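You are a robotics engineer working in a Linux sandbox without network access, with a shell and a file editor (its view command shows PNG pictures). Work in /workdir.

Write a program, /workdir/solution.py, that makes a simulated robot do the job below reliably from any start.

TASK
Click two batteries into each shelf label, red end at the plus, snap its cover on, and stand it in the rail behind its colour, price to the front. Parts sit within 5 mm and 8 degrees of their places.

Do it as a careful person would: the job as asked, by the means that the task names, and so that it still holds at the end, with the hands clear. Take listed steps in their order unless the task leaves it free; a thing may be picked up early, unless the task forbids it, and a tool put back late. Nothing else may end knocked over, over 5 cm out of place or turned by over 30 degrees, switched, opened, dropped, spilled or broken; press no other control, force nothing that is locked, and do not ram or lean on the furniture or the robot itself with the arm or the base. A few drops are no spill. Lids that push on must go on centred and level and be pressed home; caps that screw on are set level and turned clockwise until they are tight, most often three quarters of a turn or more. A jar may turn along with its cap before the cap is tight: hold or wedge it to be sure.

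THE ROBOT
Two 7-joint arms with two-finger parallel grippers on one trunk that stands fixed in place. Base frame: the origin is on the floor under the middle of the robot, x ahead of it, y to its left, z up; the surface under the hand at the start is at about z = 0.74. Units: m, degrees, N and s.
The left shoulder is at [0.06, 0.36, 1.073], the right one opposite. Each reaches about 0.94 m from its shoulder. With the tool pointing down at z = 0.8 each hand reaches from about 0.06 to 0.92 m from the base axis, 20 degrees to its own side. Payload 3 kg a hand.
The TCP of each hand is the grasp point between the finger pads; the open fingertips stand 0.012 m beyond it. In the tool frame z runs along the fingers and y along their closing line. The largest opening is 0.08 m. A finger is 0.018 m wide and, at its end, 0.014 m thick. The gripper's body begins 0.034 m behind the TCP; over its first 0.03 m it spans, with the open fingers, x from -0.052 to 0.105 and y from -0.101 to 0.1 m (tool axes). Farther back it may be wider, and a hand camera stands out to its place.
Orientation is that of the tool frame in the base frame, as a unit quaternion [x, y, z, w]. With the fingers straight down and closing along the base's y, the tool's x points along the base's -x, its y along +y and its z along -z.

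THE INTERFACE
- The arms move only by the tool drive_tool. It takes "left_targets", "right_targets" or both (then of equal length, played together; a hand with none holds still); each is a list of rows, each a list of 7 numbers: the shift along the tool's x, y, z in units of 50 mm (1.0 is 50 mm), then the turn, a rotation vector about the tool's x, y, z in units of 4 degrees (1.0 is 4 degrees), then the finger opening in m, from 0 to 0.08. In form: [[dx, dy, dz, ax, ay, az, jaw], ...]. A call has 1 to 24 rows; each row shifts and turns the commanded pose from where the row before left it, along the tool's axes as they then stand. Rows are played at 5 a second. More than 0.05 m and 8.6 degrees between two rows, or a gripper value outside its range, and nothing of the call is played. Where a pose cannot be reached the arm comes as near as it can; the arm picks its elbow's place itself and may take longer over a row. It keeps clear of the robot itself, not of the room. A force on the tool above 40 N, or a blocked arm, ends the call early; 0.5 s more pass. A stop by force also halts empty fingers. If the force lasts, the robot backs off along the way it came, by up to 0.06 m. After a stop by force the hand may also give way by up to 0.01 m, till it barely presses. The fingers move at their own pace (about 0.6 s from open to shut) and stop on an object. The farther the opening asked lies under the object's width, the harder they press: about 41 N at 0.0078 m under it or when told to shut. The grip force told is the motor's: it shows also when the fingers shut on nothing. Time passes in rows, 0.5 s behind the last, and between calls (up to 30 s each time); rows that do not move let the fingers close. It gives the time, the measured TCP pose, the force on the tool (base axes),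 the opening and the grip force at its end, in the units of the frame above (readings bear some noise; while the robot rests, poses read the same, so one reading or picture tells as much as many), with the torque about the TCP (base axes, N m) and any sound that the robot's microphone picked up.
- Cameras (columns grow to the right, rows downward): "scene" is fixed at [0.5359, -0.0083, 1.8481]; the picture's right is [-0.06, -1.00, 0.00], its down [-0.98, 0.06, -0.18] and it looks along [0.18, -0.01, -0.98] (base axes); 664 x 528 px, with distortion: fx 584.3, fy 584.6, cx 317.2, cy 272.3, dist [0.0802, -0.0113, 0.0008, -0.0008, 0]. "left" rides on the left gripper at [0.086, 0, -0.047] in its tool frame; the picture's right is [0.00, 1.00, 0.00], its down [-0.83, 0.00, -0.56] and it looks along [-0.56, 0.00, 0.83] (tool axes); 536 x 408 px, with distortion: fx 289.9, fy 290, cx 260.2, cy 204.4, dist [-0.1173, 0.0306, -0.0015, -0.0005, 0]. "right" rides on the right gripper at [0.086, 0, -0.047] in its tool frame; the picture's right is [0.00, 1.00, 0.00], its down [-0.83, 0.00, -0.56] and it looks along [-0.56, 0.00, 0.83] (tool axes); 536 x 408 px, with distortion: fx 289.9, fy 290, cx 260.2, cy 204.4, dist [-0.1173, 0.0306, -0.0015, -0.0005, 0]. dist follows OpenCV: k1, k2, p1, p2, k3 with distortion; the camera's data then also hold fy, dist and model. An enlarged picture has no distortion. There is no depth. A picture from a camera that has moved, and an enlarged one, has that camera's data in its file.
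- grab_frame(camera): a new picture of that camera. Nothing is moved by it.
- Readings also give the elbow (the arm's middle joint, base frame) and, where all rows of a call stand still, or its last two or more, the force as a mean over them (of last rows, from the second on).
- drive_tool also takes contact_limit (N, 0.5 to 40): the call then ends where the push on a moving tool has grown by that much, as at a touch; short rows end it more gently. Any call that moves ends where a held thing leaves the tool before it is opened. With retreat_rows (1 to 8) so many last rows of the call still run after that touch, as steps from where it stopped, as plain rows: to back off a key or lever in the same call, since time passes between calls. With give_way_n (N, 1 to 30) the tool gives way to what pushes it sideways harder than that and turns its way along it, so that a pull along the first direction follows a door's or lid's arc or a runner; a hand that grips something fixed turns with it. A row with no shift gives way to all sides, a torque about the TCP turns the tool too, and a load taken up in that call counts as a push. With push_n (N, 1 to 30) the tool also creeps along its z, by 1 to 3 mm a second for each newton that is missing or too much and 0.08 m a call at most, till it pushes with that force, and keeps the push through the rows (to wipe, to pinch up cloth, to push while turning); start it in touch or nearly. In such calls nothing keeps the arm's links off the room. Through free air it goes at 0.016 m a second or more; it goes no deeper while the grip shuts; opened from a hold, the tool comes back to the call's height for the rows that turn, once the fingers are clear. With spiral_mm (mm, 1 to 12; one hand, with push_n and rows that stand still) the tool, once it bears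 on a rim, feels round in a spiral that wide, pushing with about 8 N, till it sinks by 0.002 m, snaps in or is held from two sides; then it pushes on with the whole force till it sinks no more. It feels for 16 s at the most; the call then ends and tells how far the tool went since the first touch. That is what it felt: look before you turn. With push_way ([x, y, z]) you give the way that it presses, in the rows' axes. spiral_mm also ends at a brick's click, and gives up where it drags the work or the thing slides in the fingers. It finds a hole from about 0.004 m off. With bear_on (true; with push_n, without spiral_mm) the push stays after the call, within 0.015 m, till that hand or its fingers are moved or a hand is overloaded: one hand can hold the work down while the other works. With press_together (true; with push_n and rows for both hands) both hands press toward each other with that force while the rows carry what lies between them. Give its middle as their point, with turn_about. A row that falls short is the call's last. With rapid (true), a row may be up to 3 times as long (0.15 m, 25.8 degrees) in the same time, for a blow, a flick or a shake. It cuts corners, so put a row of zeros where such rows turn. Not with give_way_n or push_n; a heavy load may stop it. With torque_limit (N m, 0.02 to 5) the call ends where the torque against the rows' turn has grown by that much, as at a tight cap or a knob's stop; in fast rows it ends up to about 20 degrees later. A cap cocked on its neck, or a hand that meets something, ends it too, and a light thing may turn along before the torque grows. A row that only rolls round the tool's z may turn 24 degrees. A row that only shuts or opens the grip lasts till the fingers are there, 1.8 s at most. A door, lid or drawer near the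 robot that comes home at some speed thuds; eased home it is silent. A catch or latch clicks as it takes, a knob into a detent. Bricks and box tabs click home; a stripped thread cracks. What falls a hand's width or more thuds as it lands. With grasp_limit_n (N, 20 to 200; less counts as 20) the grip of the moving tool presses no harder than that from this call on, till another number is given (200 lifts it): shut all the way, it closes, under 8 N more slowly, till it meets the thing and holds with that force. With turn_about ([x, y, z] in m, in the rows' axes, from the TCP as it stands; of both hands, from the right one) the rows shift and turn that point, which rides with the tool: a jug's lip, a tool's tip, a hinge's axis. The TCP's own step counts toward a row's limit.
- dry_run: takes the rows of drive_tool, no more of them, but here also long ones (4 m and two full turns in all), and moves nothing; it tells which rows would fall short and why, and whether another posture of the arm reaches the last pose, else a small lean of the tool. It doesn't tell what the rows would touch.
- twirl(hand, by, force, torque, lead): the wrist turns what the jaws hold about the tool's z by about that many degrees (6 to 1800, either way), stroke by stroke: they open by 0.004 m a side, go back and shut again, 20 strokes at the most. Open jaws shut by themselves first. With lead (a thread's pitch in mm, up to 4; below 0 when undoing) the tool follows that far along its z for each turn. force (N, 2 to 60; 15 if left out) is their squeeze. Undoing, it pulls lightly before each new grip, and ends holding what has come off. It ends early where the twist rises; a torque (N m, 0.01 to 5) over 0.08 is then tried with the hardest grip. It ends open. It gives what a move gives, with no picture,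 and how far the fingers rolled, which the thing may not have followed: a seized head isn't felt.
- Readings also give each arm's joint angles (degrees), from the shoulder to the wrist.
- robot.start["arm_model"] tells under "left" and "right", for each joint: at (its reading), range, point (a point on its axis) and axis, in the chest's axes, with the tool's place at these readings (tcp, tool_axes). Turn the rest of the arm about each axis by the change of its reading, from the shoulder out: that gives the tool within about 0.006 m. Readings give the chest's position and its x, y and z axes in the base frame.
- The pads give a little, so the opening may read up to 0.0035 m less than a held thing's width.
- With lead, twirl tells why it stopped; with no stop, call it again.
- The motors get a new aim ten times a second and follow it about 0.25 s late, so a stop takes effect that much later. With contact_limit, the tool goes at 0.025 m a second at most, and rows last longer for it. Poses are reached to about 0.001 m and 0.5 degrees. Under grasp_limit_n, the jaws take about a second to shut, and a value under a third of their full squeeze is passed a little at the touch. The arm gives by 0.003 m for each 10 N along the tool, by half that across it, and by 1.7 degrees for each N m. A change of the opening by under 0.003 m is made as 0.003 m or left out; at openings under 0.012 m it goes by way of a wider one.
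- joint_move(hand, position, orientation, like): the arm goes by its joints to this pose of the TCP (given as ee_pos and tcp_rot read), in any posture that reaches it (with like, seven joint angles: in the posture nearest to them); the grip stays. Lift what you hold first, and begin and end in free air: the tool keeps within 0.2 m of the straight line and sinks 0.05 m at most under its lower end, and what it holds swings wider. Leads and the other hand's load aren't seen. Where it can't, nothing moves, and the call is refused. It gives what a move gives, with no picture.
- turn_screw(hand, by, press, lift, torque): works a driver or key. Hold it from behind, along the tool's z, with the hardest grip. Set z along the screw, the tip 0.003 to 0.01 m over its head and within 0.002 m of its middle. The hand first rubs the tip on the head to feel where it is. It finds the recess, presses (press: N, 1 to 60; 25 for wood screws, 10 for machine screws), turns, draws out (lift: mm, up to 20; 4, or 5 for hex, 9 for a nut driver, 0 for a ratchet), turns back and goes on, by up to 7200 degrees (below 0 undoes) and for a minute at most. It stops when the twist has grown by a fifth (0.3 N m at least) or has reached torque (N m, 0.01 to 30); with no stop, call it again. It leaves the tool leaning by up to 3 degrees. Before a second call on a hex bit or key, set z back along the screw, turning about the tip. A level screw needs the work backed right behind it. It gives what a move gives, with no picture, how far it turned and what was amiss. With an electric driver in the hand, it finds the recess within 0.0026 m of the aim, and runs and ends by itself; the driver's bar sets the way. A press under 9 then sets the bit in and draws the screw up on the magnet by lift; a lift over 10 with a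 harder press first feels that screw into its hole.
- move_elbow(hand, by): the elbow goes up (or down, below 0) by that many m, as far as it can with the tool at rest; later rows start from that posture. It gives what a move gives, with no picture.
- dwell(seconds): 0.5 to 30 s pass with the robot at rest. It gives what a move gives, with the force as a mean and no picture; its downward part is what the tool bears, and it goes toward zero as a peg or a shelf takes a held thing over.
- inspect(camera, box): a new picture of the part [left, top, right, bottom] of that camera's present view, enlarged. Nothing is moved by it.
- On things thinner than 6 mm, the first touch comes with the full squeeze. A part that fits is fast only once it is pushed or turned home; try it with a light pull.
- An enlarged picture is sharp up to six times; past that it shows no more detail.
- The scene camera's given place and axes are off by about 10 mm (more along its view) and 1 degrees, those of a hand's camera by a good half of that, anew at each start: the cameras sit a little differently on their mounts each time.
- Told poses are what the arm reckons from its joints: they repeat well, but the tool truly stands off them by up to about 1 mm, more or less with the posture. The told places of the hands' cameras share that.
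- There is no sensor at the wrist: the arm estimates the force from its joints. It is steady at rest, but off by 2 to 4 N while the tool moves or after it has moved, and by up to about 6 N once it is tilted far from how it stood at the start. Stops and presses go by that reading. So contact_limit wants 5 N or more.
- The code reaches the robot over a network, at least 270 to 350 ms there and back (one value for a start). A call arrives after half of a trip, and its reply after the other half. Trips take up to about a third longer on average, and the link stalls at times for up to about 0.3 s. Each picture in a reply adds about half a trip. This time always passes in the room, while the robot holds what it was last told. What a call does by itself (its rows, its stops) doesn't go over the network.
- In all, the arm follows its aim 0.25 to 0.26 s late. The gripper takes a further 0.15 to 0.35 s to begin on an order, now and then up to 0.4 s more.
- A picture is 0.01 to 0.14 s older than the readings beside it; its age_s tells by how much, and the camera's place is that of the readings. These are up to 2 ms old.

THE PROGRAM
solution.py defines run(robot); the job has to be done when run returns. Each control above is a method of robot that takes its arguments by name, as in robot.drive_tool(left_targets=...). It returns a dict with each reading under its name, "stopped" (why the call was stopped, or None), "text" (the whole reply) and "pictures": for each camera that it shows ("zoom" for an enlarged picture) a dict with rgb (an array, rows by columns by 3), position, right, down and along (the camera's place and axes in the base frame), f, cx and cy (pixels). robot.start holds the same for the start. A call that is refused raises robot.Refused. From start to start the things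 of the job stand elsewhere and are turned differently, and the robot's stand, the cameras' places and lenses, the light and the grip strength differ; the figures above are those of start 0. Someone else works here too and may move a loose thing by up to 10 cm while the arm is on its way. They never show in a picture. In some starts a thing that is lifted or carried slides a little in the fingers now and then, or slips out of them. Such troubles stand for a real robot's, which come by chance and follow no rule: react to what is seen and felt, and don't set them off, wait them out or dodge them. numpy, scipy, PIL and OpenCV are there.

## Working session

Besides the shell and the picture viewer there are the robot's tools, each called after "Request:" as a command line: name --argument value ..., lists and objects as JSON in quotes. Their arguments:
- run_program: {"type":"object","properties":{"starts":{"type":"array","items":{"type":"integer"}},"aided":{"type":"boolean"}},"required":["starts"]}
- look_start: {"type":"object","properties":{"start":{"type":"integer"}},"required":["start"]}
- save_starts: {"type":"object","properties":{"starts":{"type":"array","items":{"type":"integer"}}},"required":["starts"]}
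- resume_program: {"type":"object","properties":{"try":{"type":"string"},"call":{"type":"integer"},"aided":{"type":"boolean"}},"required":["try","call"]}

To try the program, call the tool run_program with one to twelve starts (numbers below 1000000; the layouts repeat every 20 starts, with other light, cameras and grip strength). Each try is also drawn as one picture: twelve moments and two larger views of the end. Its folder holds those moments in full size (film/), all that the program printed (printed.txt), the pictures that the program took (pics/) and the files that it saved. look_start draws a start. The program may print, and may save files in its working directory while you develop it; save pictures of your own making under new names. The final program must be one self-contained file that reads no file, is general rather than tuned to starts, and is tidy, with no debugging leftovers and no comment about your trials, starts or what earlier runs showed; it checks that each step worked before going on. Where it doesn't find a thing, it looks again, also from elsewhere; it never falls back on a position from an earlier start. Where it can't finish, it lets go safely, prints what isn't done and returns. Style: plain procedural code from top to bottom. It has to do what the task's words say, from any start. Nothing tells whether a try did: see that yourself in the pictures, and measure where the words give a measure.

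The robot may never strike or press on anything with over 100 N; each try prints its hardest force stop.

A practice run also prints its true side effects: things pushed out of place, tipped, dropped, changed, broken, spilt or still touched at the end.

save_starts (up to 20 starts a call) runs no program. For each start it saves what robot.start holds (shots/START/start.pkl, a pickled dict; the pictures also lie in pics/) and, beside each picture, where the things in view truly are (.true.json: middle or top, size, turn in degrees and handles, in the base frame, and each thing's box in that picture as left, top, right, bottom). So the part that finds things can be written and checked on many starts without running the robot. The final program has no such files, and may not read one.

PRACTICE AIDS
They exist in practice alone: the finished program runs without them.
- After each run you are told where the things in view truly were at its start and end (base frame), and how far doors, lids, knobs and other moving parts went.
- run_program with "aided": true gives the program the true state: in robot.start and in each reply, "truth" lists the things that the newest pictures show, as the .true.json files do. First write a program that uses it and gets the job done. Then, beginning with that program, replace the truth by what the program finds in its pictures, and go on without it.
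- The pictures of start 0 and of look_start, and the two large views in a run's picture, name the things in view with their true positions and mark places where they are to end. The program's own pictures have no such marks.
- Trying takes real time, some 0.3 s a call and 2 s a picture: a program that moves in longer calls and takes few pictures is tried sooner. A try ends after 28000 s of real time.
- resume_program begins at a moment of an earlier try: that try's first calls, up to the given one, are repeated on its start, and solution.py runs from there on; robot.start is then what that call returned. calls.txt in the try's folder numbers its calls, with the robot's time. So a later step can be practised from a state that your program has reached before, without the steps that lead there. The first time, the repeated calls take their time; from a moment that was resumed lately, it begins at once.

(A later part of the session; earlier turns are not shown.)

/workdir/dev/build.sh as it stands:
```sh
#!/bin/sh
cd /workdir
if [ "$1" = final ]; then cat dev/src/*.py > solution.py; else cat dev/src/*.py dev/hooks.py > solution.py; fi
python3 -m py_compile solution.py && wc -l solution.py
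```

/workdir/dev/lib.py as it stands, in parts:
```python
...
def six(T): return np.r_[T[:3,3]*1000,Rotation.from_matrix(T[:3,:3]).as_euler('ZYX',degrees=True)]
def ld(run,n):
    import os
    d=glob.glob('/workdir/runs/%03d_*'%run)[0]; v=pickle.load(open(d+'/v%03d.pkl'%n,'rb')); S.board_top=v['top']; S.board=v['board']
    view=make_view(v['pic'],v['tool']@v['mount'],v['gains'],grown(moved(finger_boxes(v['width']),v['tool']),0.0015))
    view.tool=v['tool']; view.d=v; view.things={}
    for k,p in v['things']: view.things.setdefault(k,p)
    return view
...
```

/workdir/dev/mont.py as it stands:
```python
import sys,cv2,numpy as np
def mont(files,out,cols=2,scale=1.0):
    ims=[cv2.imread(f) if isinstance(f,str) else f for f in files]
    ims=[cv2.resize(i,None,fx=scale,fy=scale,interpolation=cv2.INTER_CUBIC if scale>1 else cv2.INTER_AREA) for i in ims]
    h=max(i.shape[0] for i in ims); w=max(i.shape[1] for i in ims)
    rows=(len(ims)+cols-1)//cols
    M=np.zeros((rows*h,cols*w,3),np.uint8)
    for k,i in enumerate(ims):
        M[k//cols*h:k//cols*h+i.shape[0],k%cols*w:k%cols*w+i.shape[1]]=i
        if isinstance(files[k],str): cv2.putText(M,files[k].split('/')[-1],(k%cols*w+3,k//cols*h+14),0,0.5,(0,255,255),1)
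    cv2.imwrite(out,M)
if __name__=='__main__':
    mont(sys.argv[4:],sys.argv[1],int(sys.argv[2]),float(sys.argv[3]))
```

```bash
cd /workdir; sh dev/build.sh; nproc; free -g | head -2
```

```text
1216 solution.py
2
               total        used        free      shared  buff/cache   available
Mem:               3           0           3           0           0           3
```

Request:
run_program --starts '[13,0,10,8]' --aided true

```text
start 13: the program ran to its end; ended at 703 s after 385 calls; force stops 0; side effects: el cover2 on the floor; picture: runs/012_start13/film.png
truly, at the start (base frame, m): shelf label middle [0.536, -0.21, 0.755], turned 90.0 degrees; shelf label middle [0.536, 0.01, 0.755], turned 90.0 degrees; shelf label middle [0.536, -0.1, 0.755], turned 90.0 degrees; battery middle [0.663, 0.26, 0.761], turned -90.0 degrees; battery middle [0.663, 0.16, 0.761], turned 90.0 degrees; battery cover middle [0.673, -0.36, 0.755], turned -90.0 degrees; battery middle [0.583, 0.26, 0.761], turned 90.0 degrees; battery middle [0.583, 0.16, 0.761], turned -90.0 degrees; battery cover middle [0.567, -0.467, 0.755], turned -173.0 degrees; battery middle [0.503, 0.26, 0.761], turned -90.0 degrees; battery middle [0.503, 0.16, 0.761], turned 90.0 degrees; battery cover middle [0.493, -0.36, 0.755], turned -90.0 degrees; green kit board middle [0.583, -0.1, 0.749], turned -90.0 degrees; label rail middle [0.678, -0.1, 0.761], turned -90.0 degrees; shelf label leaflet middle [0.921, -0.101, 0.873], turned -100.0 degrees
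truly, at the end (base frame, m): shelf label middle [0.535, -0.197, 0.755], turned -180.0 degrees; shelf label middle [0.683, -0.099, 0.798], turned 90.0 degrees; shelf label middle [0.683, -0.195, 0.798], turned 90.0 degrees; battery middle [0.535, -0.215, 0.761], turned -179.0 degrees; battery middle [0.689, -0.195, 0.795], turned 90.0 degrees; battery cover middle [0.673, -0.36, 0.755], turned -90.0 degrees; battery middle [0.583, 0.26, 0.761], turned 90.0 degrees; battery middle [0.69, -0.195, 0.816], turned 90.0 degrees; battery cover middle [0.691, -0.195, 0.806], turned 90.0 degrees; battery middle [0.69, -0.099, 0.816], turned 90.0 degrees; battery cover middle [0.088, 0.738, 0.029], turned -80.0 degrees; security tag middle [0.498, -0.79, 0.75], turned -110.0 degrees; green kit board middle [0.583, -0.1, 0.749], turned -90.0 degrees
Looking again: the cover is not where it was.
Looking again: the yellow label does not go into its pocket.
solution.py:1183: UserWarning: Gimbal lock detected. Setting third angle to zero since it is not possible to uniquely determine all angles.
  if after: after(r, *a, **k)
Looking again: the fingers did not close on the battery.
Looking again: no hand can take the battery.
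Not done: the pink label.
calls 385 looks 81 time 703.1 cpu 62

start 0: the program ran to its end; ended at 895 s after 484 calls; force stops 0; side effects: none; picture: runs/012_start0/film.png
truly, at the start (base frame, m): shelf label middle [0.699, -0.201, 0.755], turned 154.0 degrees; shelf label middle [0.7, 0.026, 0.755], turned 81.0 degrees; shelf label middle [0.686, -0.1, 0.755], turned 90.0 degrees; battery middle [0.813, 0.26, 0.761], turned -90.0 degrees; battery middle [0.813, 0.16, 0.761], turned 90.0 degrees; battery cover middle [0.826, -0.377, 0.755], turned 46.0 degrees; battery middle [0.733, 0.26, 0.761], turned 90.0 degrees; battery middle [0.733, 0.16, 0.761], turned -90.0 degrees; battery cover middle [0.733, -0.46, 0.755], turned -90.0 degrees; battery middle [0.653, 0.26, 0.761], turned -90.0 degrees; battery middle [0.653, 0.16, 0.761], turned 90.0 degrees; battery cover middle [0.643, -0.36, 0.755], turned -90.0 degrees; green kit board middle [0.733, -0.1, 0.749], turned -90.0 degrees; label rail middle [0.828, -0.1, 0.761], turned -90.0 degrees
truly, at the end (base frame, m): shelf label middle [0.645, -0.085, 0.755], turned -177.0 degrees; shelf label middle [0.833, -0.1, 0.798], turned 90.0 degrees; shelf label middle [0.833, -0.195, 0.798], turned 90.0 degrees; battery cover middle [0.645, -0.092, 0.763], turned 3.0 degrees; battery cover middle [0.841, -0.195, 0.806], turned -90.0 degrees; battery cover middle [0.841, -0.1, 0.806], turned -90.0 degrees
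Looking again: the pink label is not in the left hand as it should be.
solution.py:1183: UserWarning: Gimbal lock detected. Setting third angle to zero since it is not possible to uniquely determine all angles.
  if after: after(r, *a, **k)
Looking again: the pink label is not in the left hand as it should be.
Looking again: the pink label is not in the left hand as it should be.
Looking again: no hand can take the pink label.
Not done: the pink label.
calls 484 looks 94 time 894.5 cpu 56

start 10: the program ran to its end; ended at 489 s after 255 calls; force stops 0; side effects: none; picture: runs/012_start10/film.png
truly, at the start (base frame, m): shelf label middle [0.586, -0.21, 0.755], turned 90.0 degrees; shelf label middle [0.575, -0.015, 0.755], turned -79.0 degrees; shelf label middle [0.586, -0.1, 0.755], turned 90.0 degrees; battery middle [0.713, 0.26, 0.761], turned -90.0 degrees; battery middle [0.713, 0.16, 0.761], turned 90.0 degrees; battery cover middle [0.723, -0.36, 0.755], turned -90.0 degrees; battery middle [0.633, 0.26, 0.761], turned 90.0 degrees; battery middle [0.633, 0.16, 0.761], turned -90.0 degrees; battery cover middle [0.62, -0.4, 0.755], turned 178.0 degrees; battery middle [0.553, 0.26, 0.761], turned -90.0 degrees; battery middle [0.553, 0.16, 0.761], turned 90.0 degrees; battery cover middle [0.543, -0.36, 0.755], turned -90.0 degrees; green kit board middle [0.633, -0.1, 0.749], turned -90.0 degrees; label rail middle [0.728, -0.1, 0.761], turned -90.0 degrees; shelf label leaflet middle [0.959, -0.177, 0.873], turned -89.0 degrees
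truly, at the end (base frame, m): shelf label middle [0.586, -0.21, 0.755], turned 90.0 degrees; shelf label middle [0.578, 0.015, 0.755], turned -178.0 degrees; shelf label middle [0.586, -0.103, 0.755], turned 180.0 degrees; battery middle [0.715, 0.26, 0.761], turned -90.0 degrees; battery middle [0.715, 0.16, 0.761], turned 90.0 degrees; battery cover middle [0.723, -0.36, 0.755], turned -90.0 degrees; battery middle [0.586, -0.1, 0.761], turned 179.0 degrees; battery cover middle [0.62, -0.4, 0.755], turned 178.0 degrees; battery middle [0.586, -0.121, 0.761], turned 178.0 degrees; battery cover middle [0.578, 0.007, 0.763], turned 2.0 degrees
Looking again: the yellow label is not where it was.
Looking again: the cover cannot be set down.
Looking again: the yellow label is not where it was.
Looking again: the yellow label is not where it was.
Not done: the pink label.
Not done: the yellow label.
Not done: the teal label.
calls 255 looks 61 time 489.3 cpu 63

start 8: the program ran to its end; ended at 381 s after 176 calls; force stops 0; side effects: none; picture: runs/012_start8/film.png
truly, at the start (base frame, m): shelf label middle [0.487, -0.182, 0.755], turned -87.0 degrees; shelf label middle [0.505, 0.046, 0.755], turned -20.0 degrees; shelf label middle [0.486, -0.1, 0.755], turned 90.0 degrees; battery middle [0.613, 0.26, 0.761], turned -90.0 degrees; battery middle [0.613, 0.16, 0.761], turned 90.0 degrees; battery cover middle [0.605, -0.351, 0.755], turned -13.0 degrees; battery middle [0.533, 0.26, 0.761], turned 90.0 degrees; battery middle [0.533, 0.16, 0.761], turned -90.0 degrees; battery cover middle [0.523, -0.511, 0.755], turned 32.0 degrees; battery middle [0.453, 0.26, 0.761], turned -90.0 degrees; battery middle [0.453, 0.16,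 0.761], turned 90.0 degrees; battery cover middle [0.443, -0.36, 0.755], turned -90.0 degrees; label rail middle [0.628, -0.1, 0.761], turned -90.0 degrees; green kit board middle [0.533, -0.1, 0.749], turned -90.0 degrees; shelf label leaflet middle [0.856, -0.01, 0.873], turned -81.0 degrees
truly, at the end (base frame, m): shelf label middle [0.487, -0.182, 0.755], turned -87.0 degrees; shelf label middle [0.477, 0.019, 0.755], turned 151.0 degrees; shelf label middle [0.486, -0.1, 0.755], turned 90.0 degrees; battery middle [0.613, 0.26, 0.761], turned -90.0 degrees; battery middle [0.613, 0.16, 0.761], turned 90.0 degrees; battery cover middle [0.605, -0.351, 0.755], turned -13.0 degrees; battery middle [0.533, 0.26, 0.761], turned 90.0 degrees; battery middle [0.533, 0.16, 0.761], turned -90.0 degrees; battery cover middle [0.523, -0.511, 0.755], turned 32.0 degrees; battery middle [0.479, 0.021, 0.761], turned 149.0 degrees; battery middle [0.469, 0.003, 0.761], turned 153.0 degrees; battery cover middle [0.474, 0.012, 0.763], turned -29.0 degrees; green kit board middle [0.533, -0.1, 0.749], turned -90.0 degrees
Looking again: the yellow label is not where it was.
Looking again: the yellow label is not where it was.
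Looking again: the yellow label is not where it was.
Looking again: the yellow label is not where it was.
Not done: the pink label.
Not done: the yellow label.
Not done: the teal label.
calls 176 looks 49 time 381.1 cpu 71
```

```bash
cd /workdir; cut -c1-210 runs/012_start13/log.txt | grep -v ' look ' | head -150
```

```text
[0 0s] == recover 
[0 0s] == survey 
[10 17s] scene 15
[12 29s]   * inspect [] None ['2.15 times; it has an f, cx and cy of its own']
[14 31s]   * inspect [] None ['1.68 times; it has an f, cx and cy of its own']
[16 34s]   * inspect [] None ['1.94 times; it has an f, cx and cy of its own']
[18 38s]   * inspect [] None ['2.22 times; it has an f, cx and cy of its own']
[20 44s]   * inspect [] None ['1.72 times; it has an f, cx and cy of its own']
[20 44s] calibrated right [ 82.4  -1.2 -51.1  90.4   0.1 -34.1] level 747.9 [0.51, 0.94, 0.93, 0.51, 0.51, 1.0, 0.59, 1.0, 0.59, 0.99, 0.53, 0.99, 0.46, 1.0, 0.5]
[20 44s] scene 15
[22 56s]   * joint_move [] None []
[24 60s]   * inspect [] None ['2.12 times; it has an f, cx and cy of its own']
[26 62s]   * inspect [] None ['1.64 times; it has an f, cx and cy of its own']
[28 65s]   * inspect [] None ['2.04 times; it has an f, cx and cy of its own']
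[30 70s]   * inspect [] None ['1.72 times; it has an f, cx and cy of its own']
[32 76s]   * inspect [] None ['1.88 times; it has an f, cx and cy of its own']
[32 76s] calibrated left [ 80.2   1.6 -46.1  88.4   0.7 -34.6] level 747.9 [0.51, 0.93, 0.93, 0.51, 0.51, 0.98, 0.53, 1.0, 0.54, 0.99, 0.48, 1.0, 0.52, 0.99, 0.49]
[32 76s] scene board [[410.0, 740.0], [-525.0, 320.0]] 
      pink label [ 535.2 -210.5  747.9   -0.5] 
      yellow label [536.2  11.9 747.9   1.2] 
      teal label [ 535.6 -100.2  747.9   -0.4] 
      pink tag [651.4  -0.2 760.4   1.8] 
      yellow tag [652.8 -94.5 760.4   0.9] 
      teal tag [ 650.4 -195.9  760.4    0. ] 
      battery [582.7 262.  761.1  91. ] 
      battery [505.8 261.7 753.2 -88.5] 
      battery [673.3 161.4 753.2  90.2] 
      battery [672.1 265.7 753.2 -89.5] 
      battery [500.1 160.6 761.1  91. ] 
      battery [590.8 160.8 753.2 -89.3] 
      cover [ 670.8 -361.9  747.9  179.9] 
      cover [ 492.  -360.4  747.9   -0.4] 
      cover [ 568.7 -471.   743.8  -83.8]
[35 93s]   * inspect [] None ['1.81 times; it has an f, cx and cy of its own']
[37 95s]   * inspect [] None ['1.86 times; it has an f, cx and cy of its own']
[37 95s]   sight yellow label [536.2  10.3 747.9  -0.4   0.   -0. ] err [0.2 0.3 0.4] trueyaw 90.0 tilt 0 [0.99, 0.99]
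[41 100s]   feel short 0.5 off [ 0.3  1.1 -0.5  0.2 -0.   0.1] F -0.4
[42 102s]   closed right yellow label 0.0577
[43 104s]   way right margin 1.00 grasp [-12.    0.   14.3 180.    0.  180. ] seat [530.   17.5 747.9  90.    0.    0. ]
[45 108s]   * inspect [] None ['1.87 times; it has an f, cx and cy of its own']
[45 108s]   load yellow label change [-0.6  0.   0.3  0.2  0.4 -0.1] [529.9  42.8 802.5  89.8   0.2   0. ] err [-0.1 -0.2  0. ] trueyaw 180.0 tilt 0 [1.0] w 0.0577
[49 114s]   feel short -0.1 off [-0.2 -0.1  0.1  0.2  0.1 -0.1] F -0.4
[51 116s] == add_battery yellow label
[54 124s]   * inspect [] None ['2.26 times; it has an f, cx and cy of its own']
[56 126s]   * inspect [] None ['2.30 times; it has an f, cx and cy of its own']
[56 126s]   sight battery [502.6 160.1 761.1  91.4  -0.   -0. ] err [-0.4  0.1  0.1] trueyaw 90.0 tilt 11 [0.9, 0.86]
[60 132s]   feel short 0.4 off [ 0.3  0.6 -0.4 -0.  -0.2 -0.1] F -1.4
[61 134s]   closed left battery 0.0092
[62 135s]   way left margin 1.00 grasp [  0.    0.    9.6  -0.    0.  180. ] seat [530.  -1. 767. 180.   0.   0.]
[64 139s]   * inspect [] None ['1.10 times; it has an f, cx and cy of its own']
[64 139s]   load battery change [-1.  -0.5  0.4 -0.2  1.5  0.1] [ 556.    -2.   821.2 -179.8   -1.6   -0. ] err [ 1.  -1.   0.2] trueyaw -180.0 tilt 11 [0.86] w 0.0092
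[64 139s]   sight yellow label [530.4  16.8 747.9  91.2  -0.    0. ] err [ 0.4 -0.2  0.4] trueyaw -180.0 tilt 0 [0.98, 0.98]
[68 145s]   feel short -0.5 off [ 0.1 -0.3  0.5  0.  -0.2 -0.2] F -1.4
[71 149s]      press z 787.3 F 0.2
[72 152s]   * drive_tool ['left_targets'] None ['heard: snap']
[72 152s]      press z 778.5 F 9.0
[73 153s]      press z 794.2 F -2.0
[75 155s]   * inspect [] None ['2.04 times; it has an f, cx and cy of its own']
[75 155s]   sight yellow label [528.9  16.6 747.9  91.4  -0.    0. ] err [-1.1 -1.4  0.4] trueyaw -180.0 tilt 0 [0.97, 0.96]
[75 155s] == add_battery yellow label
[77 159s]   * inspect [] None ['2.26 times; it has an f, cx and cy of its own']
[79 162s]   * inspect [] None ['2.30 times; it has an f, cx and cy of its own']
[79 162s]   sight battery [502.5 261.4 761.1 -88.7   0.    0. ] err [-0.5  1.4  0.1] trueyaw -90.0 tilt 11 [0.82, 0.83]
[83 168s]   feel short 0.9 off [ 0.   1.  -0.7  0.4  0.2  0.2] F 3.2
[84 169s]   closed left battery 0.0089
[85 171s]   way left margin 1.00 grasp [  0.   -1.3   9.5 180.    0.  172. ] seat [ 528.9   19.1  767.  -178.6   -0.     8. ]
[87 175s]   * inspect [] None ['1.09 times; it has an f, cx and cy of its own']
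[87 175s]   load battery change [-0.7 -0.4  0.4 -0.1  1.6  0.1] [ 504.4   18.2  821.1 -177.7    1.3    8.2] err [1.4 0.2 0.1] trueyaw -178.0 tilt 20 [0.83] w 0.0089
[87 175s]   sight yellow label [529.3  18.  747.9  91.3   0.   -0. ] err [-0.7  0.   0.4] trueyaw -180.0 tilt 0 [0.86, 0.86]
[91 181s]   feel short 0.0 off [-0.7  0.1  0.   0.  -0.4  0.1] F 0.1
[94 185s]      press z 787.6 F -0.4
[95 188s]   * drive_tool ['left_targets'] None ['heard: snap']
[95 188s]      press z 778.4 F 8.8
[96 190s]      press z 794.2 F -2.6
[98 191s]   * inspect [] None ['2.07 times; it has an f, cx and cy of its own']
[98 191s]   sight yellow label [527.7  18.7 747.9  91.8   0.    0. ] err [0.7 0.7 0.4] trueyaw -180.0 tilt 0 [0.94, 0.87]
[98 191s] == add_cover yellow label
[101 200s]   * joint_move [] None []
[103 202s]   * inspect [] None ['1.98 times; it has an f, cx and cy of its own']
[105 204s]   * inspect [] None ['2.07 times; it has an f, cx and cy of its own']
[105 204s] !! SETBACK the cover is not where it was [0.0, 0.0]
[105 204s] == recover 
[105 204s] == survey 
[115 221s] scene board [[415.0, 750.0], [-530.0, 330.0]] 
      pink label [ 535.4 -210.7  747.9   -0.2] 
      yellow label [527.6  18.4 747.9  91.8] 
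      teal label [ 535.7 -100.5  747.9   -0.4] 
      pink tag [651.7  -1.5 760.4   1.5] 
      yellow tag [653.5 -95.9 760.4   1. ] 
      teal tag [ 650.2 -196.1  760.4   -0. ] 
      battery [672.  161.  753.2  90.4] 
      battery [670.2 265.  753.2 -89.3] 
      battery [587.6 261.9 753.2  91.1] 
      battery [589.6 160.  753.2 -88.9] 
      cover [ 581.  -323.3  747.9 -177.2] 
      cover [ 567.7 -470.2  745.1   96.4] 
      cover [ 671.9 -362.1  747.9  179.3]
[115 221s] == add_cover yellow label
[117 230s]   * inspect [] None ['1.97 times; it has an f, cx and cy of its own']
[119 232s]   * inspect [] None ['2.06 times; it has an f, cx and cy of its own']
[119 232s]   sight cover [ 583.3 -322.3  747.9 -177.4    0.    -0. ] err [ 0.3 -0.3 -0.1] trueyaw -87.0 tilt 0 [0.98, 0.97]
[123 238s]   feel short -0.2 off [-0.   0.7  0.2 -0.2 -0.2  0.1] F -0.3
[124 240s]   closed right cover 0.0585
[125 241s]   way right margin 1.00 grasp [  0.   0.  16.  -0.   0. 180.] seat [527.9  10.4 757.4 -88.2  -0.   -0. ]
[127 246s]   * inspect [] None ['1.11 times; it has an f, cx and cy of its own']
[127 246s]   load cover change [-0.1 -0.1 -0.   0.   0.5  0.1] [525.8  35.7 810.6 -88.3  -0.7   0.1] err [-0.2  0.7 -0.4] trueyaw 2.0 tilt 0 [0.92] w 0.0585
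[127 246s]   sight yellow label [527.2  18.4 747.9  89.5  -0.    0. ] err [0.2 0.4 0.4] trueyaw -180.0 tilt 0 [0.91, 0.81]
[131 252s]   feel short 0.7 off [ 0.1 -0.2 -0.7  0.2 -0.1 -0.1] F -0.2
[134 256s]      press z 785.8 F -0.6
[135 259s]      press z 783.1 F 10.0
[136 260s]      press z 783.0 F 13.1
[137 261s]   * drive_tool ['right_targets'] None ['heard: snap']
[137 261s]      press z 781.9 F 14.4
[138 263s]      press z 793.8 F -2.2
[140 264s]   * inspect [] None ['1.92 times; it has an f, cx and cy of its own']
[140 264s]   sight yellow label [524.5  16.3 747.9  89.3   0.    0. ] err [-0.5  0.3  0.4] trueyaw 180.0 tilt 0 [0.98, 0.99]
[140 264s] == hand_over yellow label
[143 272s]   * inspect [] None ['1.52 times; it has an f, cx and cy of its own']
[145 275s]   * inspect [] None ['1.57 times; it has an f, cx and cy of its own']
[145 275s]   sight yellow label [524.3  15.9 747.9  90.7  -0.   -0. ] err [-0.7 -0.1  0.4] trueyaw 180.0 tilt 0 [0.9, 0.88]
[149 281s]   feel short 0.1 off [ 0.3  0.4 -0.1 -0.1 -0.   0. ] F 1.4
[150 283s]   closed left yellow label 0.0592
[151 284s]   way left margin 1.00 grasp [  3.    0.   14.3  -0.    0.  180. ] seat [524.5  16.3 747.9  89.3   0.    0. ]
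[154 292s]   * inspect [] None ['2.20 times; it has an f, cx and cy of its own']
[158 299s]   feel short 0.4 off [ 0.2 -1.  -0.4  0.1 -0.1 -0.3] F -2.0
[159 301s]   closed right yellow label 0.0592
[161 304s]   * drive_tool ['left_targets'] None ['heard: pop']
[163 313s]   * joint_move [] None []
[163 313s] == stand_in_rail yellow label
[167 322s]   * inspect [] None ['1.09 times; it has an f, cx and cy of its own']
[167 322s]   load yellow label change [ 0.8 -0.1  0.4  0.4 -1.3 -0.2] [ 672.7 -100.1  824.5   20.4   88.9   21. ] err [ 0.2 -0.2 -0.4] trueyaw 89.0 tilt 88 [0.87] w 0.0592
[167 322s]   sight yellow tag [652.  -99.3 760.4  -0.4  -0.    0. ] err [-0.   0.5  0.4] trueyaw -90.0 tilt 0 [1.0, 1.0]
[169 325s]   * drive_tool ['right_targets'] stopped in row 3 (right hand): the force on the tool changed by as much as was asked; the commanded pose now lies on the row's line, as far along as the tool got ["st
[169 325s]   feel short 12.0 off [ -2.3   0.2 -11.7  -0.2   0.1  -0.2] F -0.4
[169 325s] !! SETBACK the yellow label does not go into its pocket [1.0, 1.0]
[169 325s] == recover 
[169 325s] == stand_in_rail yellow label
[173 332s]   * inspect [] None ['1.10 times; it has an f, cx and cy of its own']
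[173 332s]   load yellow label change [-0.  -0.1 -0.1  0.3 -0.1  0. ] [ 673.7 -101.   825.9   58.9   89.7   60.2] err [ 0.2 -0.1 -0.1] trueyaw 88.0 tilt 90 [0.87] w 0.0592
[173 332s]   sight yellow tag [652.  -99.3 760.4  -0.4  -0.    0. ] err [0.  0.5 0.4] trueyaw -90.0 tilt 0 [1.0, 1.0]
[177 337s]   feel short -0.7 off [-0.2  0.3  0.7 -0.1 -0.3 -0.1] F 2.8
[181 342s]   * inspect [] None ['1.59 times; it has an f, cx and cy of its own']
[181 342s]   sight yellow tag [652.1 -99.4 760.4  -0.5  -0.    0. ] err [0.1 0.4 0.4] trueyaw -90.0 tilt 0 [1.0, 1.0]
[181 342s]   stands [675.8 -99.3 798.6 177.8  86.2 178.3] err [-0.8 -0.3  0.1] trueyaw 90.0 tilt 93 rel [-0.7  0.3  1.7  0.1  3.8  0. ] [0.79]
[181 342s] == survey 
[183 348s]   * joint_move [] None []
[192 362s] scene board [[415.0, 745.0], [-525.0, 330.0]] 
      pink label [ 535.6 -210.8  747.9   -0.3] 
      yellow label [666.3 -98.  797.9 -14.2] 
      teal label [ 536.  -100.6  747.9   -0.4] 
```

View /workdir/runs/012_start13/film.png

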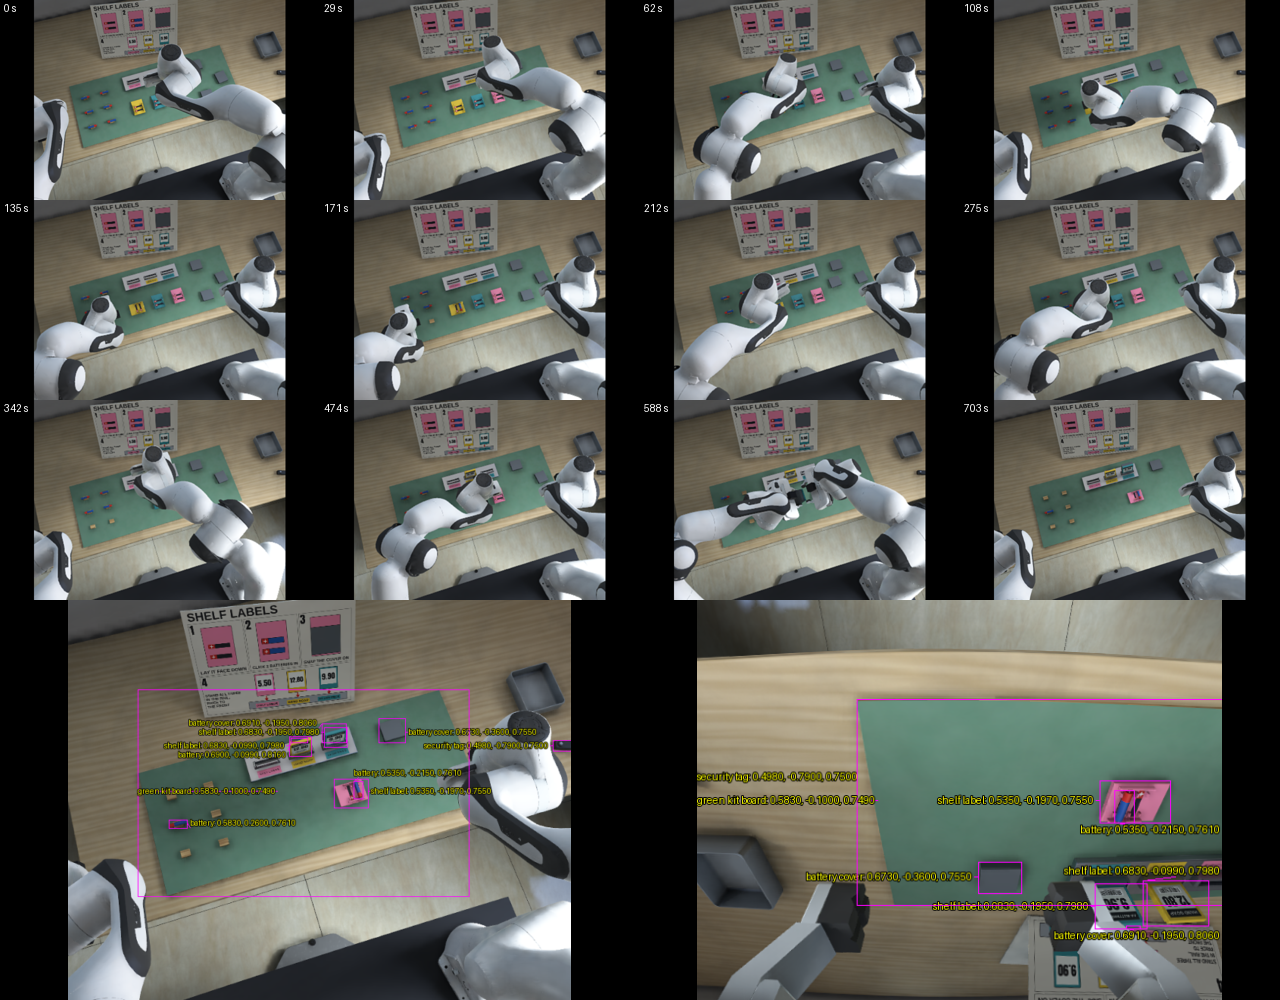

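```bash
cd /workdir; ls runs/012_start13 | grep -v pkl; sed -n 156,166p runs/012_start13/calls.txt | cut -c1-600; cut -c1-210 runs/012_start13/log.txt | grep -v ' look ' | grep -v inspect | sed -n '115,260p'
```

```text
calls.txt
film
film.png
log.txt
pics
printed.txt
solution.py
156 296.2 s drive_tool
157 297.6 s drive_tool
158 298.7 s drive_tool
159 300.6 s drive_tool
160 302.0 s drive_tool
161 303.6 s drive_tool
162 308.3 s drive_tool
163 313.4 s joint_move
164 318.0 s drive_tool
165 318.3 s grab_frame
166 321.7 s drive_tool
      pink label [ 535.6 -210.8  747.9   -0.3] 
      yellow label [666.3 -98.  797.9 -14.2] 
      teal label [ 536.  -100.6  747.9   -0.4] 
      pink tag [651.2   0.3 760.4   1.5] 
      yellow tag [645.  -92.6 760.4 -14.2] 
      teal tag [ 651.1 -196.4  760.4   -0.6] 
      battery [581.5 262.9 761.1  91.8] 
      battery [671.2 268.  753.2 -88.7] 
      battery [590.5 162.8 753.2 -89.7] 
      cover [ 565.3 -468.4  747.9   96. ] 
      cover [ 669.3 -360.2  747.9    0.3]
[196 376s]   sight teal label [536.3 -99.7 747.9  -0.4   0.   -0. ] err [0.3 0.3 0.4] trueyaw 90.0 tilt 0 [0.99, 0.99]
[200 382s]   feel short 0.2 off [-0.5  0.7 -0.2 -0.1  0.3 -0.1] F -1.4
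[201 384s]   closed right teal label 0.0577
[202 386s]   way right margin 1.00 grasp [-12.    0.   14.3 180.    0.  180. ] seat [535.  -97.5 747.9  90.    0.    0. ]
[204 390s]   load teal label change [-0.2  0.  -0.1  0.   0.1  0. ] [535.4 -72.2 802.9  89.5  -0.2   0. ] err [0.4 0.8 0.4] trueyaw 180.0 tilt 0 [1.0] w 0.0577
[208 396s]   feel short -0.1 off [ 0.3 -0.4  0.1  0.1  0.2  0.4] F -0.4
[210 398s] == add_battery teal label
[215 408s]   sight battery [582.6 161.1 761.1 -88.6   0.   -0. ] err [-0.4  1.1  0.1] trueyaw -90.0 tilt 11 [0.53, 0.88, 0.88, 0.53, 0.53]
[219 415s]   feel short 1.4 off [-0.6  0.4 -1.4 -0.4  0.3  0.3] F 4.8
[221 417s] !! SETBACK the fingers did not close on the battery [0.53, 0.53, 0.88, 0.88, 0.53, 0.53]
[221 417s] == recover 
[222 419s] == survey 
[227 429s]   * drive_tool ['left_targets'] None ['heard: thud']
[228 431s]   * drive_tool ['right_targets'] None ['heard: thud, thud']
[231 434s] scene board [[415.0, 750.0], [-525.0, 330.0]] 
      pink label [ 535.6 -211.1  747.9   -0.5] 
      yellow label [675.3 -93.9 797.9   1.3] 
      teal label [539.2 -98.4 743.8  91.1] 
      pink tag [651.7   0.  760.4   0.8] 
      yellow tag [653.3 -94.4 760.4   1.3] 
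      teal tag [ 650.  -196.8  760.4    0.2] 
      battery [588.9 263.4 753.2  91.1] 
      battery [673.  162.2 753.2  90.5] 
      battery [591.1 161.2 753.2 -88.8] 
      battery [672.  266.3 753.2 -89.6] 
      cover [ 565.6 -469.1  747.9  -84.3] 
      cover [ 670.4 -362.4  747.9   -0.6]
[231 434s] == add_battery teal label
[236 448s]   sight battery [582.7 160.8 761.1 -88.9   0.    0. ] err [-0.3  0.8  0.1] trueyaw -90.0 tilt 11 [0.53, 0.89, 0.89, 0.53, 0.53]
[240 454s]   feel short 0.2 off [ 0.1 -0.5 -0.2  0.2  0.2  0.1] F -0.4
[241 456s]   closed left battery 0.0092
[242 457s]   way left margin 1.00 grasp [  0.    0.    9.6 180.    0.  180. ] seat [ 539.5 -116.9  762.9 -178.9    0.1    0. ]
[244 461s]   load battery change [-1.2 -0.4  0.1 -0.1  1.6  0.1] [ 514.7 -117.   818.3 -178.2    1.6    0.2] err [0.7 0.  0.3] trueyaw -178.0 tilt 14 [0.77] w 0.0092
[244 461s]   sight teal label [535.3 -97.8 747.9  91.5   0.    0. ] err [0.3 0.2 0.4] trueyaw -180.0 tilt 0 [0.58, 0.98, 0.98, 0.53, 0.53]
[248 467s]   feel short -0.1 off [-0.1  0.1  0.1  0.2  0.  -0.1] F -0.1
[251 471s]      press z 787.7 F -1.4
[252 474s]   * drive_tool ['left_targets'] None ['heard: snap']
[252 474s]      press z 778.7 F 5.1
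[253 476s]      press z 794.1 F -0.7
[255 477s]   sight teal label [535.2 -97.8 747.9  91.8   0.    0. ] err [0.2 0.2 0.4] trueyaw -180.0 tilt 0 [0.95, 0.98]
[255 477s] == add_battery teal label
[259 484s]   sight battery [662.5 160.3 761.1  91.3  -0.   -0. ] err [-0.5  0.3  0.1] trueyaw 90.0 tilt 11 [0.5, 0.73, 0.76, 0.49, 0.49]
[263 490s]   feel short 1.2 off [-0.7  0.2 -1.2 -0.4  0.2  0.4] F 4.3
[264 492s]   closed left battery 0.0089
[265 493s]   way left margin 1.00 grasp [   0.    -1.3    9.5    0.     0.  -172. ] seat [ 535.1  -95.3  767.  -178.2   -0.     8. ]
[267 499s]   load battery change [-0.9 -0.4  0.6 -0.2  2.7  0.1] [ 560.8  -95.5  820.8 -178.7   -2.5    8.1] err [ 0.8 -0.5 -0.2] trueyaw -179.0 tilt 16 [0.92] w 0.0089
[267 499s]   sight teal label [535.2 -98.9 747.9  91.7   0.    0. ] err [ 0.2 -0.9  0.4] trueyaw -180.0 tilt 0 [0.97, 0.96]
[271 505s]   feel short 0.6 off [ 0.   0.  -0.6 -0.1 -0.1  0.1] F 0.0
[274 509s]      press z 787.5 F 0.6
[275 512s]   * drive_tool ['left_targets'] None ['heard: snap']
[275 512s]      press z 778.7 F 7.4
[276 514s]      press z 794.4 F 0.7
[278 515s]   sight teal label [ 529.6 -100.3  747.9   98.4    0.     0. ] err [ 0.6 -0.3  0.4] trueyaw -173.0 tilt 0 [0.97, 0.93]
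[278 515s] == add_cover teal label
[283 524s]   sight cover [ 567.1 -466.6  747.9  -83.5    0.     0. ] err [ 0.1  0.4 -0.1] trueyaw -173.0 tilt 0 [0.98, 0.98]
[287 531s]   feel short 0.1 off [ 0.2 -0.2 -0.1  0.5  0.   0.5] F 0.0
[288 533s]   closed right cover 0.0533
[289 534s]   way right margin 1.00 grasp [  0.   0.  16. -90.   0. 180.] seat [ 530.7 -108.3  757.4  -81.6   -0.    -0. ]
[291 539s]   load cover change [-0.5 -0.1 -0.4 -0.   0.9 -0. ] [ 554.3 -104.3  814.2  -81.5    0.4   -1. ] err [0.4 0.6 0.2] trueyaw -171.0 tilt 1 [0.67] w 0.0533
[291 539s]   sight teal label [529.7 -99.4 747.9  96.8   0.    0. ] err [0.7 0.6 0.4] trueyaw -173.0 tilt 0 [0.95, 0.94]
[295 545s]   feel short 0.4 off [-0.1  0.2 -0.4  0.1 -0.4 -0.2] F -0.5
[298 549s]      press z 786.7 F -0.7
[299 552s]      press z 783.3 F 11.3
[300 553s]      press z 783.1 F 15.3
[301 554s]   * drive_tool ['right_targets'] None ['heard: snap']
[301 554s]      press z 782.0 F 16.9
[302 556s]      press z 793.3 F -2.1
[304 558s]   sight teal label [ 528.1 -100.3  747.9   97.1   -0.     0. ] err [ 0.1 -0.3  0.4] trueyaw -173.0 tilt 0 [0.96, 0.96]
[304 558s] == hand_over teal label
[309 568s]   sight teal label [ 527.6 -100.3  747.9   98.6   -0.    -0. ] err [-0.4 -0.3  0.4] trueyaw -173.0 tilt 0 [0.88, 0.88]
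[313 574s]   feel short -0.7 off [ 0.7 -0.5  0.7 -0.5 -0.1 -0.1] F 0.3
[314 576s]   closed left teal label 0.0592
[315 577s]   way left margin 1.00 grasp [  3.    0.   14.3  -0.    0.  180. ] seat [ 528.1 -100.3  747.9   97.1   -0.     0. ]
[322 592s]   feel short -0.1 off [ 0.1  0.5  0.1  0.3 -0.3  0. ] F -1.7
[323 594s]   closed right teal label 0.0588
[327 607s]   * joint_move [] None []
[327 607s] == stand_in_rail teal label
[331 615s]   load teal label change [-0.3  0.1  0.3  0.   0.7 -0.2] [ 672.4 -194.8  825.2  145.1   89.2  145.2] err [ 0.9  0.2 -0.9] trueyaw 90.0 tilt 90 [0.83] w 0.0588
[331 615s]   sight teal tag [ 651.9 -194.5  760.4   -0.6   -0.     0. ] err [0.9 0.3 0.4] trueyaw -90.0 tilt 0 [1.0, 1.0]
[336 622s]   feel short 0.1 off [-0.4 -0.5 -0.1  0.3 -0.1  0.1] F -0.8
[340 626s]   sight teal tag [ 651.8 -194.2  760.4   -0.6   -0.    -0. ] err [0.8 0.5 0.4] trueyaw -90.0 tilt 0 [1.0, 1.0]
[340 626s]   stands [ 675.8 -195.2  798.4  177.5   86.   177.8] err [ 0.3 -0.2 -0.1] trueyaw 90.0 tilt 93 rel [-0.5 -0.7  2.   0.1  4.  -0.2] [0.91]
[344 631s]   sight pink label [ 536.4 -209.6  747.9   -0.4    0.     0. ] err [0.4 0.4 0.4] trueyaw 90.0 tilt 0 [0.99, 0.99]
[348 637s]   feel short 0.5 off [-0.4 -0.1 -0.5  0.1  0.  -0.1] F 0.4
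[349 639s]   closed right pink label 0.0577
[350 640s]   way right margin 1.00 grasp [-12.    0.   14.3 180.    0.  180. ] seat [ 535.  -197.5  747.9   90.     0.     0. ]
[352 645s]   load pink label change [ 0.4  0.   0.2 -0.1  0.3  0.1] [ 535.3 -173.3  802.6   90.4    0.6   -0.2] err [ 0.2 -0.2  0.1] trueyaw -179.0 tilt 0 [1.0] w 0.0577
[356 650s]   feel short 0.1 off [-0.6 -0.2 -0.1  0.1  0.   0.3] F -1.2
[358 653s] == add_battery pink label
[360 658s]   * joint_move [] None []
[364 664s]   sight battery [662.5 261.  761.1 -88.5   0.    0. ] err [-0.5  1.   0.1] trueyaw -90.0 tilt 11 [0.53, 0.88, 0.82, 0.54, 0.53]
[368 671s]   feel short 0.5 off [-0.  -0.  -0.5  0.  -0.2  0. ] F 2.3
[369 672s]   closed left battery 0.0092
[370 673s]   way left margin 1.00 grasp [  0.    0.    9.6 180.    0.  180. ] seat [ 535. -216.  767.  180.    0.    0.]
[372 679s]   load battery change [-0.9 -0.4  0.2 -0.2  2.2  0.1] [ 509.2 -215.   823.  -179.8    2.5   -0.1] err [ 0.2  0.  -0. ] trueyaw 180.0 tilt 11 [0.77] w 0.0092
[372 679s]   sight pink label [ 534.9 -197.1  747.9   91.8    0.    -0. ] err [-0.1 -0.1  0.4] trueyaw -180.0 tilt 0 [0.98, 0.97]
[376 685s]   feel short 0.5 off [ 0.1  0.8 -0.5 -0.3  0.2  0.3] F -1.4
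[379 690s]      press z 787.8 F -2.0
[380 693s]   * drive_tool ['left_targets'] None ['heard: snap']
[380 693s]      press z 778.4 F 6.5
[381 694s]      press z 794.3 F 0.3
[383 696s]   sight pink label [ 535.1 -196.6  747.9   91.9    0.     0. ] err [0.1 0.4 0.4] trueyaw -180.0 tilt 0 [0.96, 0.97]
[383 696s] == add_battery pink label
[383 696s] !! SETBACK no hand can take the battery [0.96, 0.97]
```

```bash
cd /workdir; grep ' look ' runs/012_start13/log.txt | sed -n '30,56p' | cut -c1-120; cat dev/lib.py; ls runs/012_start13/pics | head -5; ls runs/012_start13/film
```

```text
[113 218s] look 30 right q [ 10.   1.  13. 137.   0.  42.   7.]
[115 221s] look 31 right q [ -3.  -5.  -1. 144.  -0.  40. -19.]
[117 230s] look 32 right q [  0.  25.  -1. 127.   1.  28.  -4.]
[119 232s] look 33 right q [  4.  24.  -0. 128.   0.  28.   1.]
[127 246s] look 34 right q [ 20.  34.  21. 113. -19.  37. -39.]
[140 264s] look 35 right q [ 19.  32.  21. 113. -18.  38. -38.]
[143 272s] look 36 left q [  9.  30.  31. 124. -28.  32. -30.]
[145 275s] look 37 left q [  8.  34.  29. 117. -28.  36. -34.]
[154 292s] look 38 right q [  24.   11.    3.  131.   76.   41. -125.]
[165 318s] look 39 right q [ 62.  22. -35. 122.  14.  29.  16.]
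[167 322s] look 40 right q [ 50.  37. -27. 108.  22.  30.  11.]
[171 327s] look 41 right q [ 60.  22. -34. 121.  13.  32.  19.]
[173 332s] look 42 right q [ 48.  37. -26. 106.  20.  31.  12.]
[181 342s] look 43 right q [ 51.  35. -29. 108.  20.  33.  13.]
[185 350s] look 44 left q [-11. -11.  35. 149.  10.  40.   1.]
[187 353s] look 45 left q [ -1.  15.  47. 125. -15.  46.  40.]
[190 359s] look 46 right q [ 22. -12.  -7. 153.  -3.  40.  33.]
[192 362s] look 47 right q [  7. -14. -24. 153.  -9.  40.   6.]
[194 374s] look 48 right q [ 31.  23.  -7. 130.   6.  27.  20.]
[196 376s] look 49 right q [ 34.  26.  -6. 126.   5.  28.  25.]
[204 390s] look 50 right q [ 17.  26.  12. 127. -11.  28. -52.]
[213 406s] look 51 left q [ -3.  26.  26. 129. -23.  29. -49.]
[215 408s] look 52 left q [ -3.  31.  25. 121. -23.  33. -52.]
[224 422s] look 53 left q [ -4.  -8.  21. 148.   5.  40.  13.]
[226 425s] look 54 left q [  8.  11.  32. 127.  -8.  45.  45.]
[229 431s] look 55 right q [  3.  -6.  17. 146.   2.  40.  18.]
[231 434s] look 56 right q [ -9.  -9.  -0. 150.   0.  40.  -9.]
import glob,sys,pickle,time
sys.path.insert(0,'/workdir/dev')
from mont import mont
for _f in sorted(glob.glob('/workdir/dev/src/*.py')): exec(compile(open(_f).read(),_f,'exec'))
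np.set_printoptions(precision=2,suppress=True,linewidth=170)
def overlay(view,items,text=''):
    im=np.clip(255*(np.clip(view.rgb,0,255)/255)**0.8,0,255).astype(np.uint8)[:,:,::-1].copy()
    for model,pose in items:
        m=match_edges(view,model,pose,0.001)
        if m is None: continue
        ok=m.found&(np.abs(misfit(view,m,pose))<2.5)
        for p,o in zip(project(view,carry(pose,m.points)),ok):
            cv2.circle(im,(int(p[0]*16),int(p[1]*16)),20,(0,255,0) if o else (0,0,255),-1,cv2.LINE_AA,4)
    cv2.putText(im,text,(4,16),0,0.55,(0,255,255),1,cv2.LINE_AA)
    return im
def toneimg(view):
    pal=np.array([[200,120,255],[0,230,255],[200,200,0],[0,0,255],[255,60,0],[150,150,150],[60,130,60]])
    return np.clip(view.tones@pal,0,255).astype(np.uint8)
def six(T): return np.r_[T[:3,3]*1000,Rotation.from_matrix(T[:3,:3]).as_euler('ZYX',degrees=True)]
def ld(run,n):
    import os
    d=glob.glob('/workdir/runs/%03d_*'%run)[0]; v=pickle.load(open(d+'/v%03d.pkl'%n,'rb')); S.board_top=v['top']; S.board=v['board']
    view=make_view(v['pic'],v['tool']@v['mount'],v['gains'],grown(moved(finger_boxes(v['width']),v['tool']),0.0015))
    view.tool=v['tool']; view.d=v; view.things={}
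    for k,p in v['things']: view.things.setdefault(k,p)
    return view
def crop(im,view,pts,pad=25,size=420):
    p=project(view,np.asarray(pts)); c=(p.min(0)+p.max(0))/2; r=(p.max(0)-p.min(0)).max()/2+pad
    M=np.array([[size/2/r,0,size/2-c[0]*size/2/r],[0,size/2/r,size/2-c[1]*size/2/r]])
    return cv2.warpAffine(im,M,(size,size),flags=cv2.INTER_CUBIC),M
def zoomed(view,items,text='',size=420):
    im=np.clip(255*(np.clip(view.d['pic']['rgb'],0,255)/255)**0.8,0,255).astype(np.uint8)[:,:,::-1].copy()
    im,M=crop(im,view,np.vstack([carry(p,m.edges['point']) for m,p in items]),12,size)
    for model,pose in items:
        m=match_edges(view,model,pose,0.001)
        if m is None: continue
        ok=m.found&(np.abs(misfit(view,m,pose))<2.5)
        for p,o in zip(project(view,carry(pose,m.points))@M[:,:2].T+M[:,2],ok):
            cv2.circle(im,(int(p[0]*16),int(p[1]*16)),18,(0,255,0) if o else (0,0,255),-1,cv2.LINE_AA,4)
    cv2.putText(im,text,(4,16),0,0.55,(0,255,255),1,cv2.LINE_AA)
    return im
000_left.json
000_left.png
000_right.json
000_right.png
000_scene.json
00_0s.png
01_29s.png
02_62s.png
03_108s.png
04_135s.png
05_171s.png
06_212s.png
07_275s.png
08_342s.png
09_474s.png
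10_588s.png
11_703s.png
```

```bash
cd /workdir/dev; python3 - <<'E'
import re
s=open('lib.py').read()
s=s.replace("d=glob.glob('/workdir/runs/%03d_*'%run)[0];","d=glob.glob('/workdir/runs/%03d_*'%run)[0] if isinstance(run,int) else '/workdir/runs/%03d_start%d'%run;")
s+='''
def raw(view,text='',w=536):
    im=np.clip(255*(np.clip(view.d['pic']['rgb'],0,255)/255)**0.8,0,255).astype(np.uint8)[:,:,::-1].copy()
    k=min(w/im.shape[1],w*408/536/im.shape[0]); im=cv2.resize(im,None,fx=k,fy=k,interpolation=cv2.INTER_AREA)
    out=np.zeros((int(w*408/536)+1,w+1,3),np.uint8); out[:im.shape[0],:im.shape[1]]=im
    cv2.putText(out,text,(4,16),0,0.55,(0,255,255),1,cv2.LINE_AA); return out
def grid(ims,cols,path='/workdir/m1.png'):
    h=max(i.shape[0] for i in ims); w=max(i.shape[1] for i in ims); rows=-(-len(ims)//cols)
    out=np.zeros((h*rows,w*cols,3),np.uint8)
    for k,i in enumerate(ims): out[k//cols*h:k//cols*h+i.shape[0],k%cols*w:k%cols*w+i.shape[1]]=i
    cv2.imwrite(path,out)
def show(run,ns,cols=3,w=420,path='/workdir/m1.png'):
    grid([raw(ld(run,n),str(n),w) for n in ns],cols,path)
'''
open('lib.py','w').write(s)
E
python3 -c "
exec(open('lib.py').read())
show((12,13),[37,38,39,44,52,53],3,480)"
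```

```text
(no output)
```

View /workdir/m1.png

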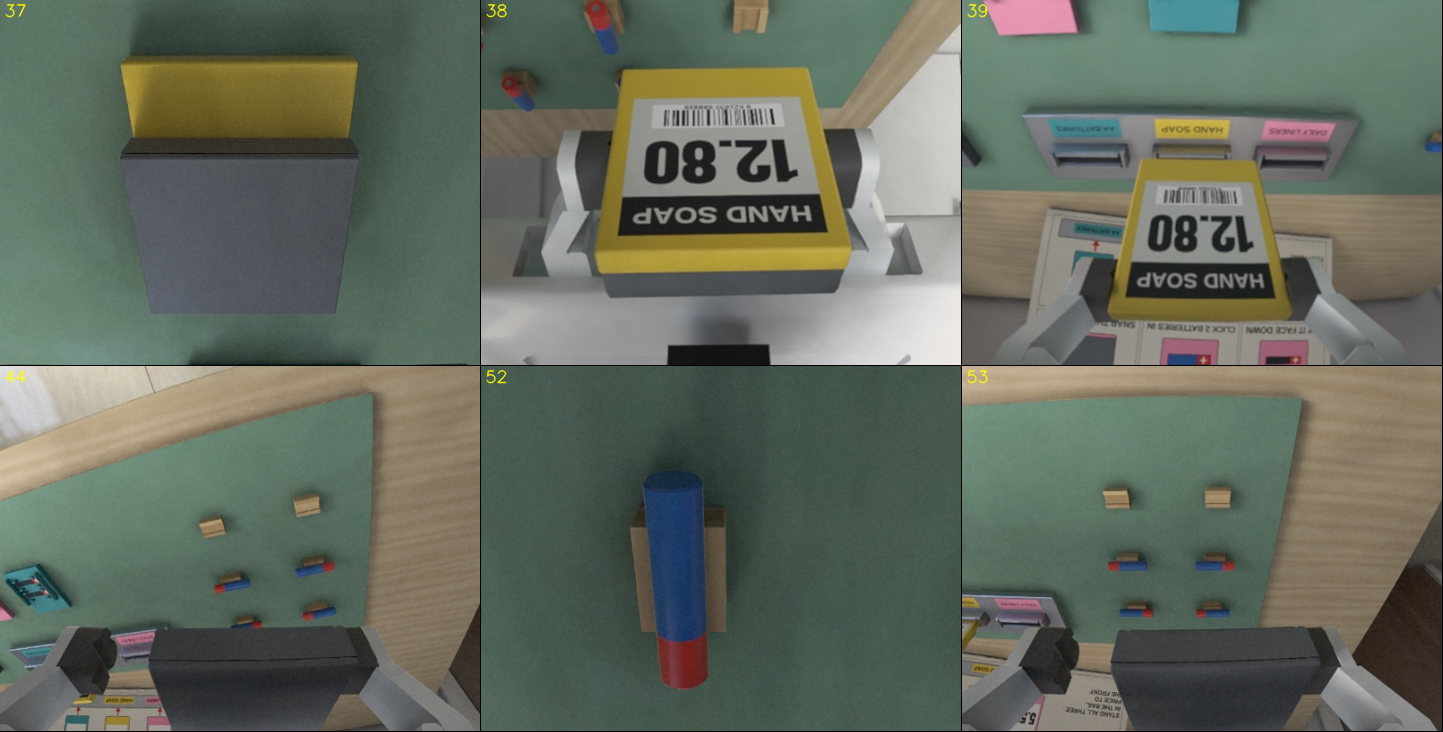

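```bash
cd /workdir/dev; python3 -c "
exec(open('lib.py').read())
ims=[]
for n in (44,53,54):
    v=ld((12,13),n); im=np.clip(255*(v.d['pic']['rgb']/255)**0.5,0,255).astype(np.uint8)[270:,:,::-1]
    ims.append(cv2.resize(im,None,fx=2.6,fy=2.6,interpolation=cv2.INTER_CUBIC)); print(v.d['width'])
    print([ (t['name'],t['centre'],t.get('size'),t['yaw'],t['tilt']) for t in v.d['truth'] if 'cover' in t['name']], six(v.tool))
grid(ims,1)"
```

```text
0.0799
[('battery cover', [0.673, -0.36, 0.755], [0.059, 0.054, 0.014], -90.0, 0), ('battery cover', [0.567, -0.467, 0.755], [0.059, 0.054, 0.014], -173.0, 0), ('battery cover', [0.467, 0.197, 0.949], [0.059, 0.054, 0.014], 75.0, 1)] [ 452.5   189.8   947.7   165.18   -0.1  -179.87]
0.0799
[('battery cover', [0.673, -0.36, 0.755], [0.059, 0.054, 0.014], -90.0, 0), ('battery cover', [0.567, -0.467, 0.755], [0.059, 0.054, 0.014], -173.0, 0), ('battery cover', [0.492, 0.243, 0.948], [0.059, 0.054, 0.014], 90.0, 1)] [ 480.    232.9   947.2   179.77    0.12 -179.66]
0.0799
[('battery cover', [0.673, -0.36, 0.755], [0.059, 0.054, 0.014], -90.0, 0), ('battery cover', [0.567, -0.467, 0.755], [0.059, 0.054, 0.014], -173.0, 0), ('battery cover', [0.493, 0.023, 0.948], [0.059, 0.054, 0.014], 90.0, 1)] [ 480.6    12.6   947.3  -180.     -0.11  179.77]
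```

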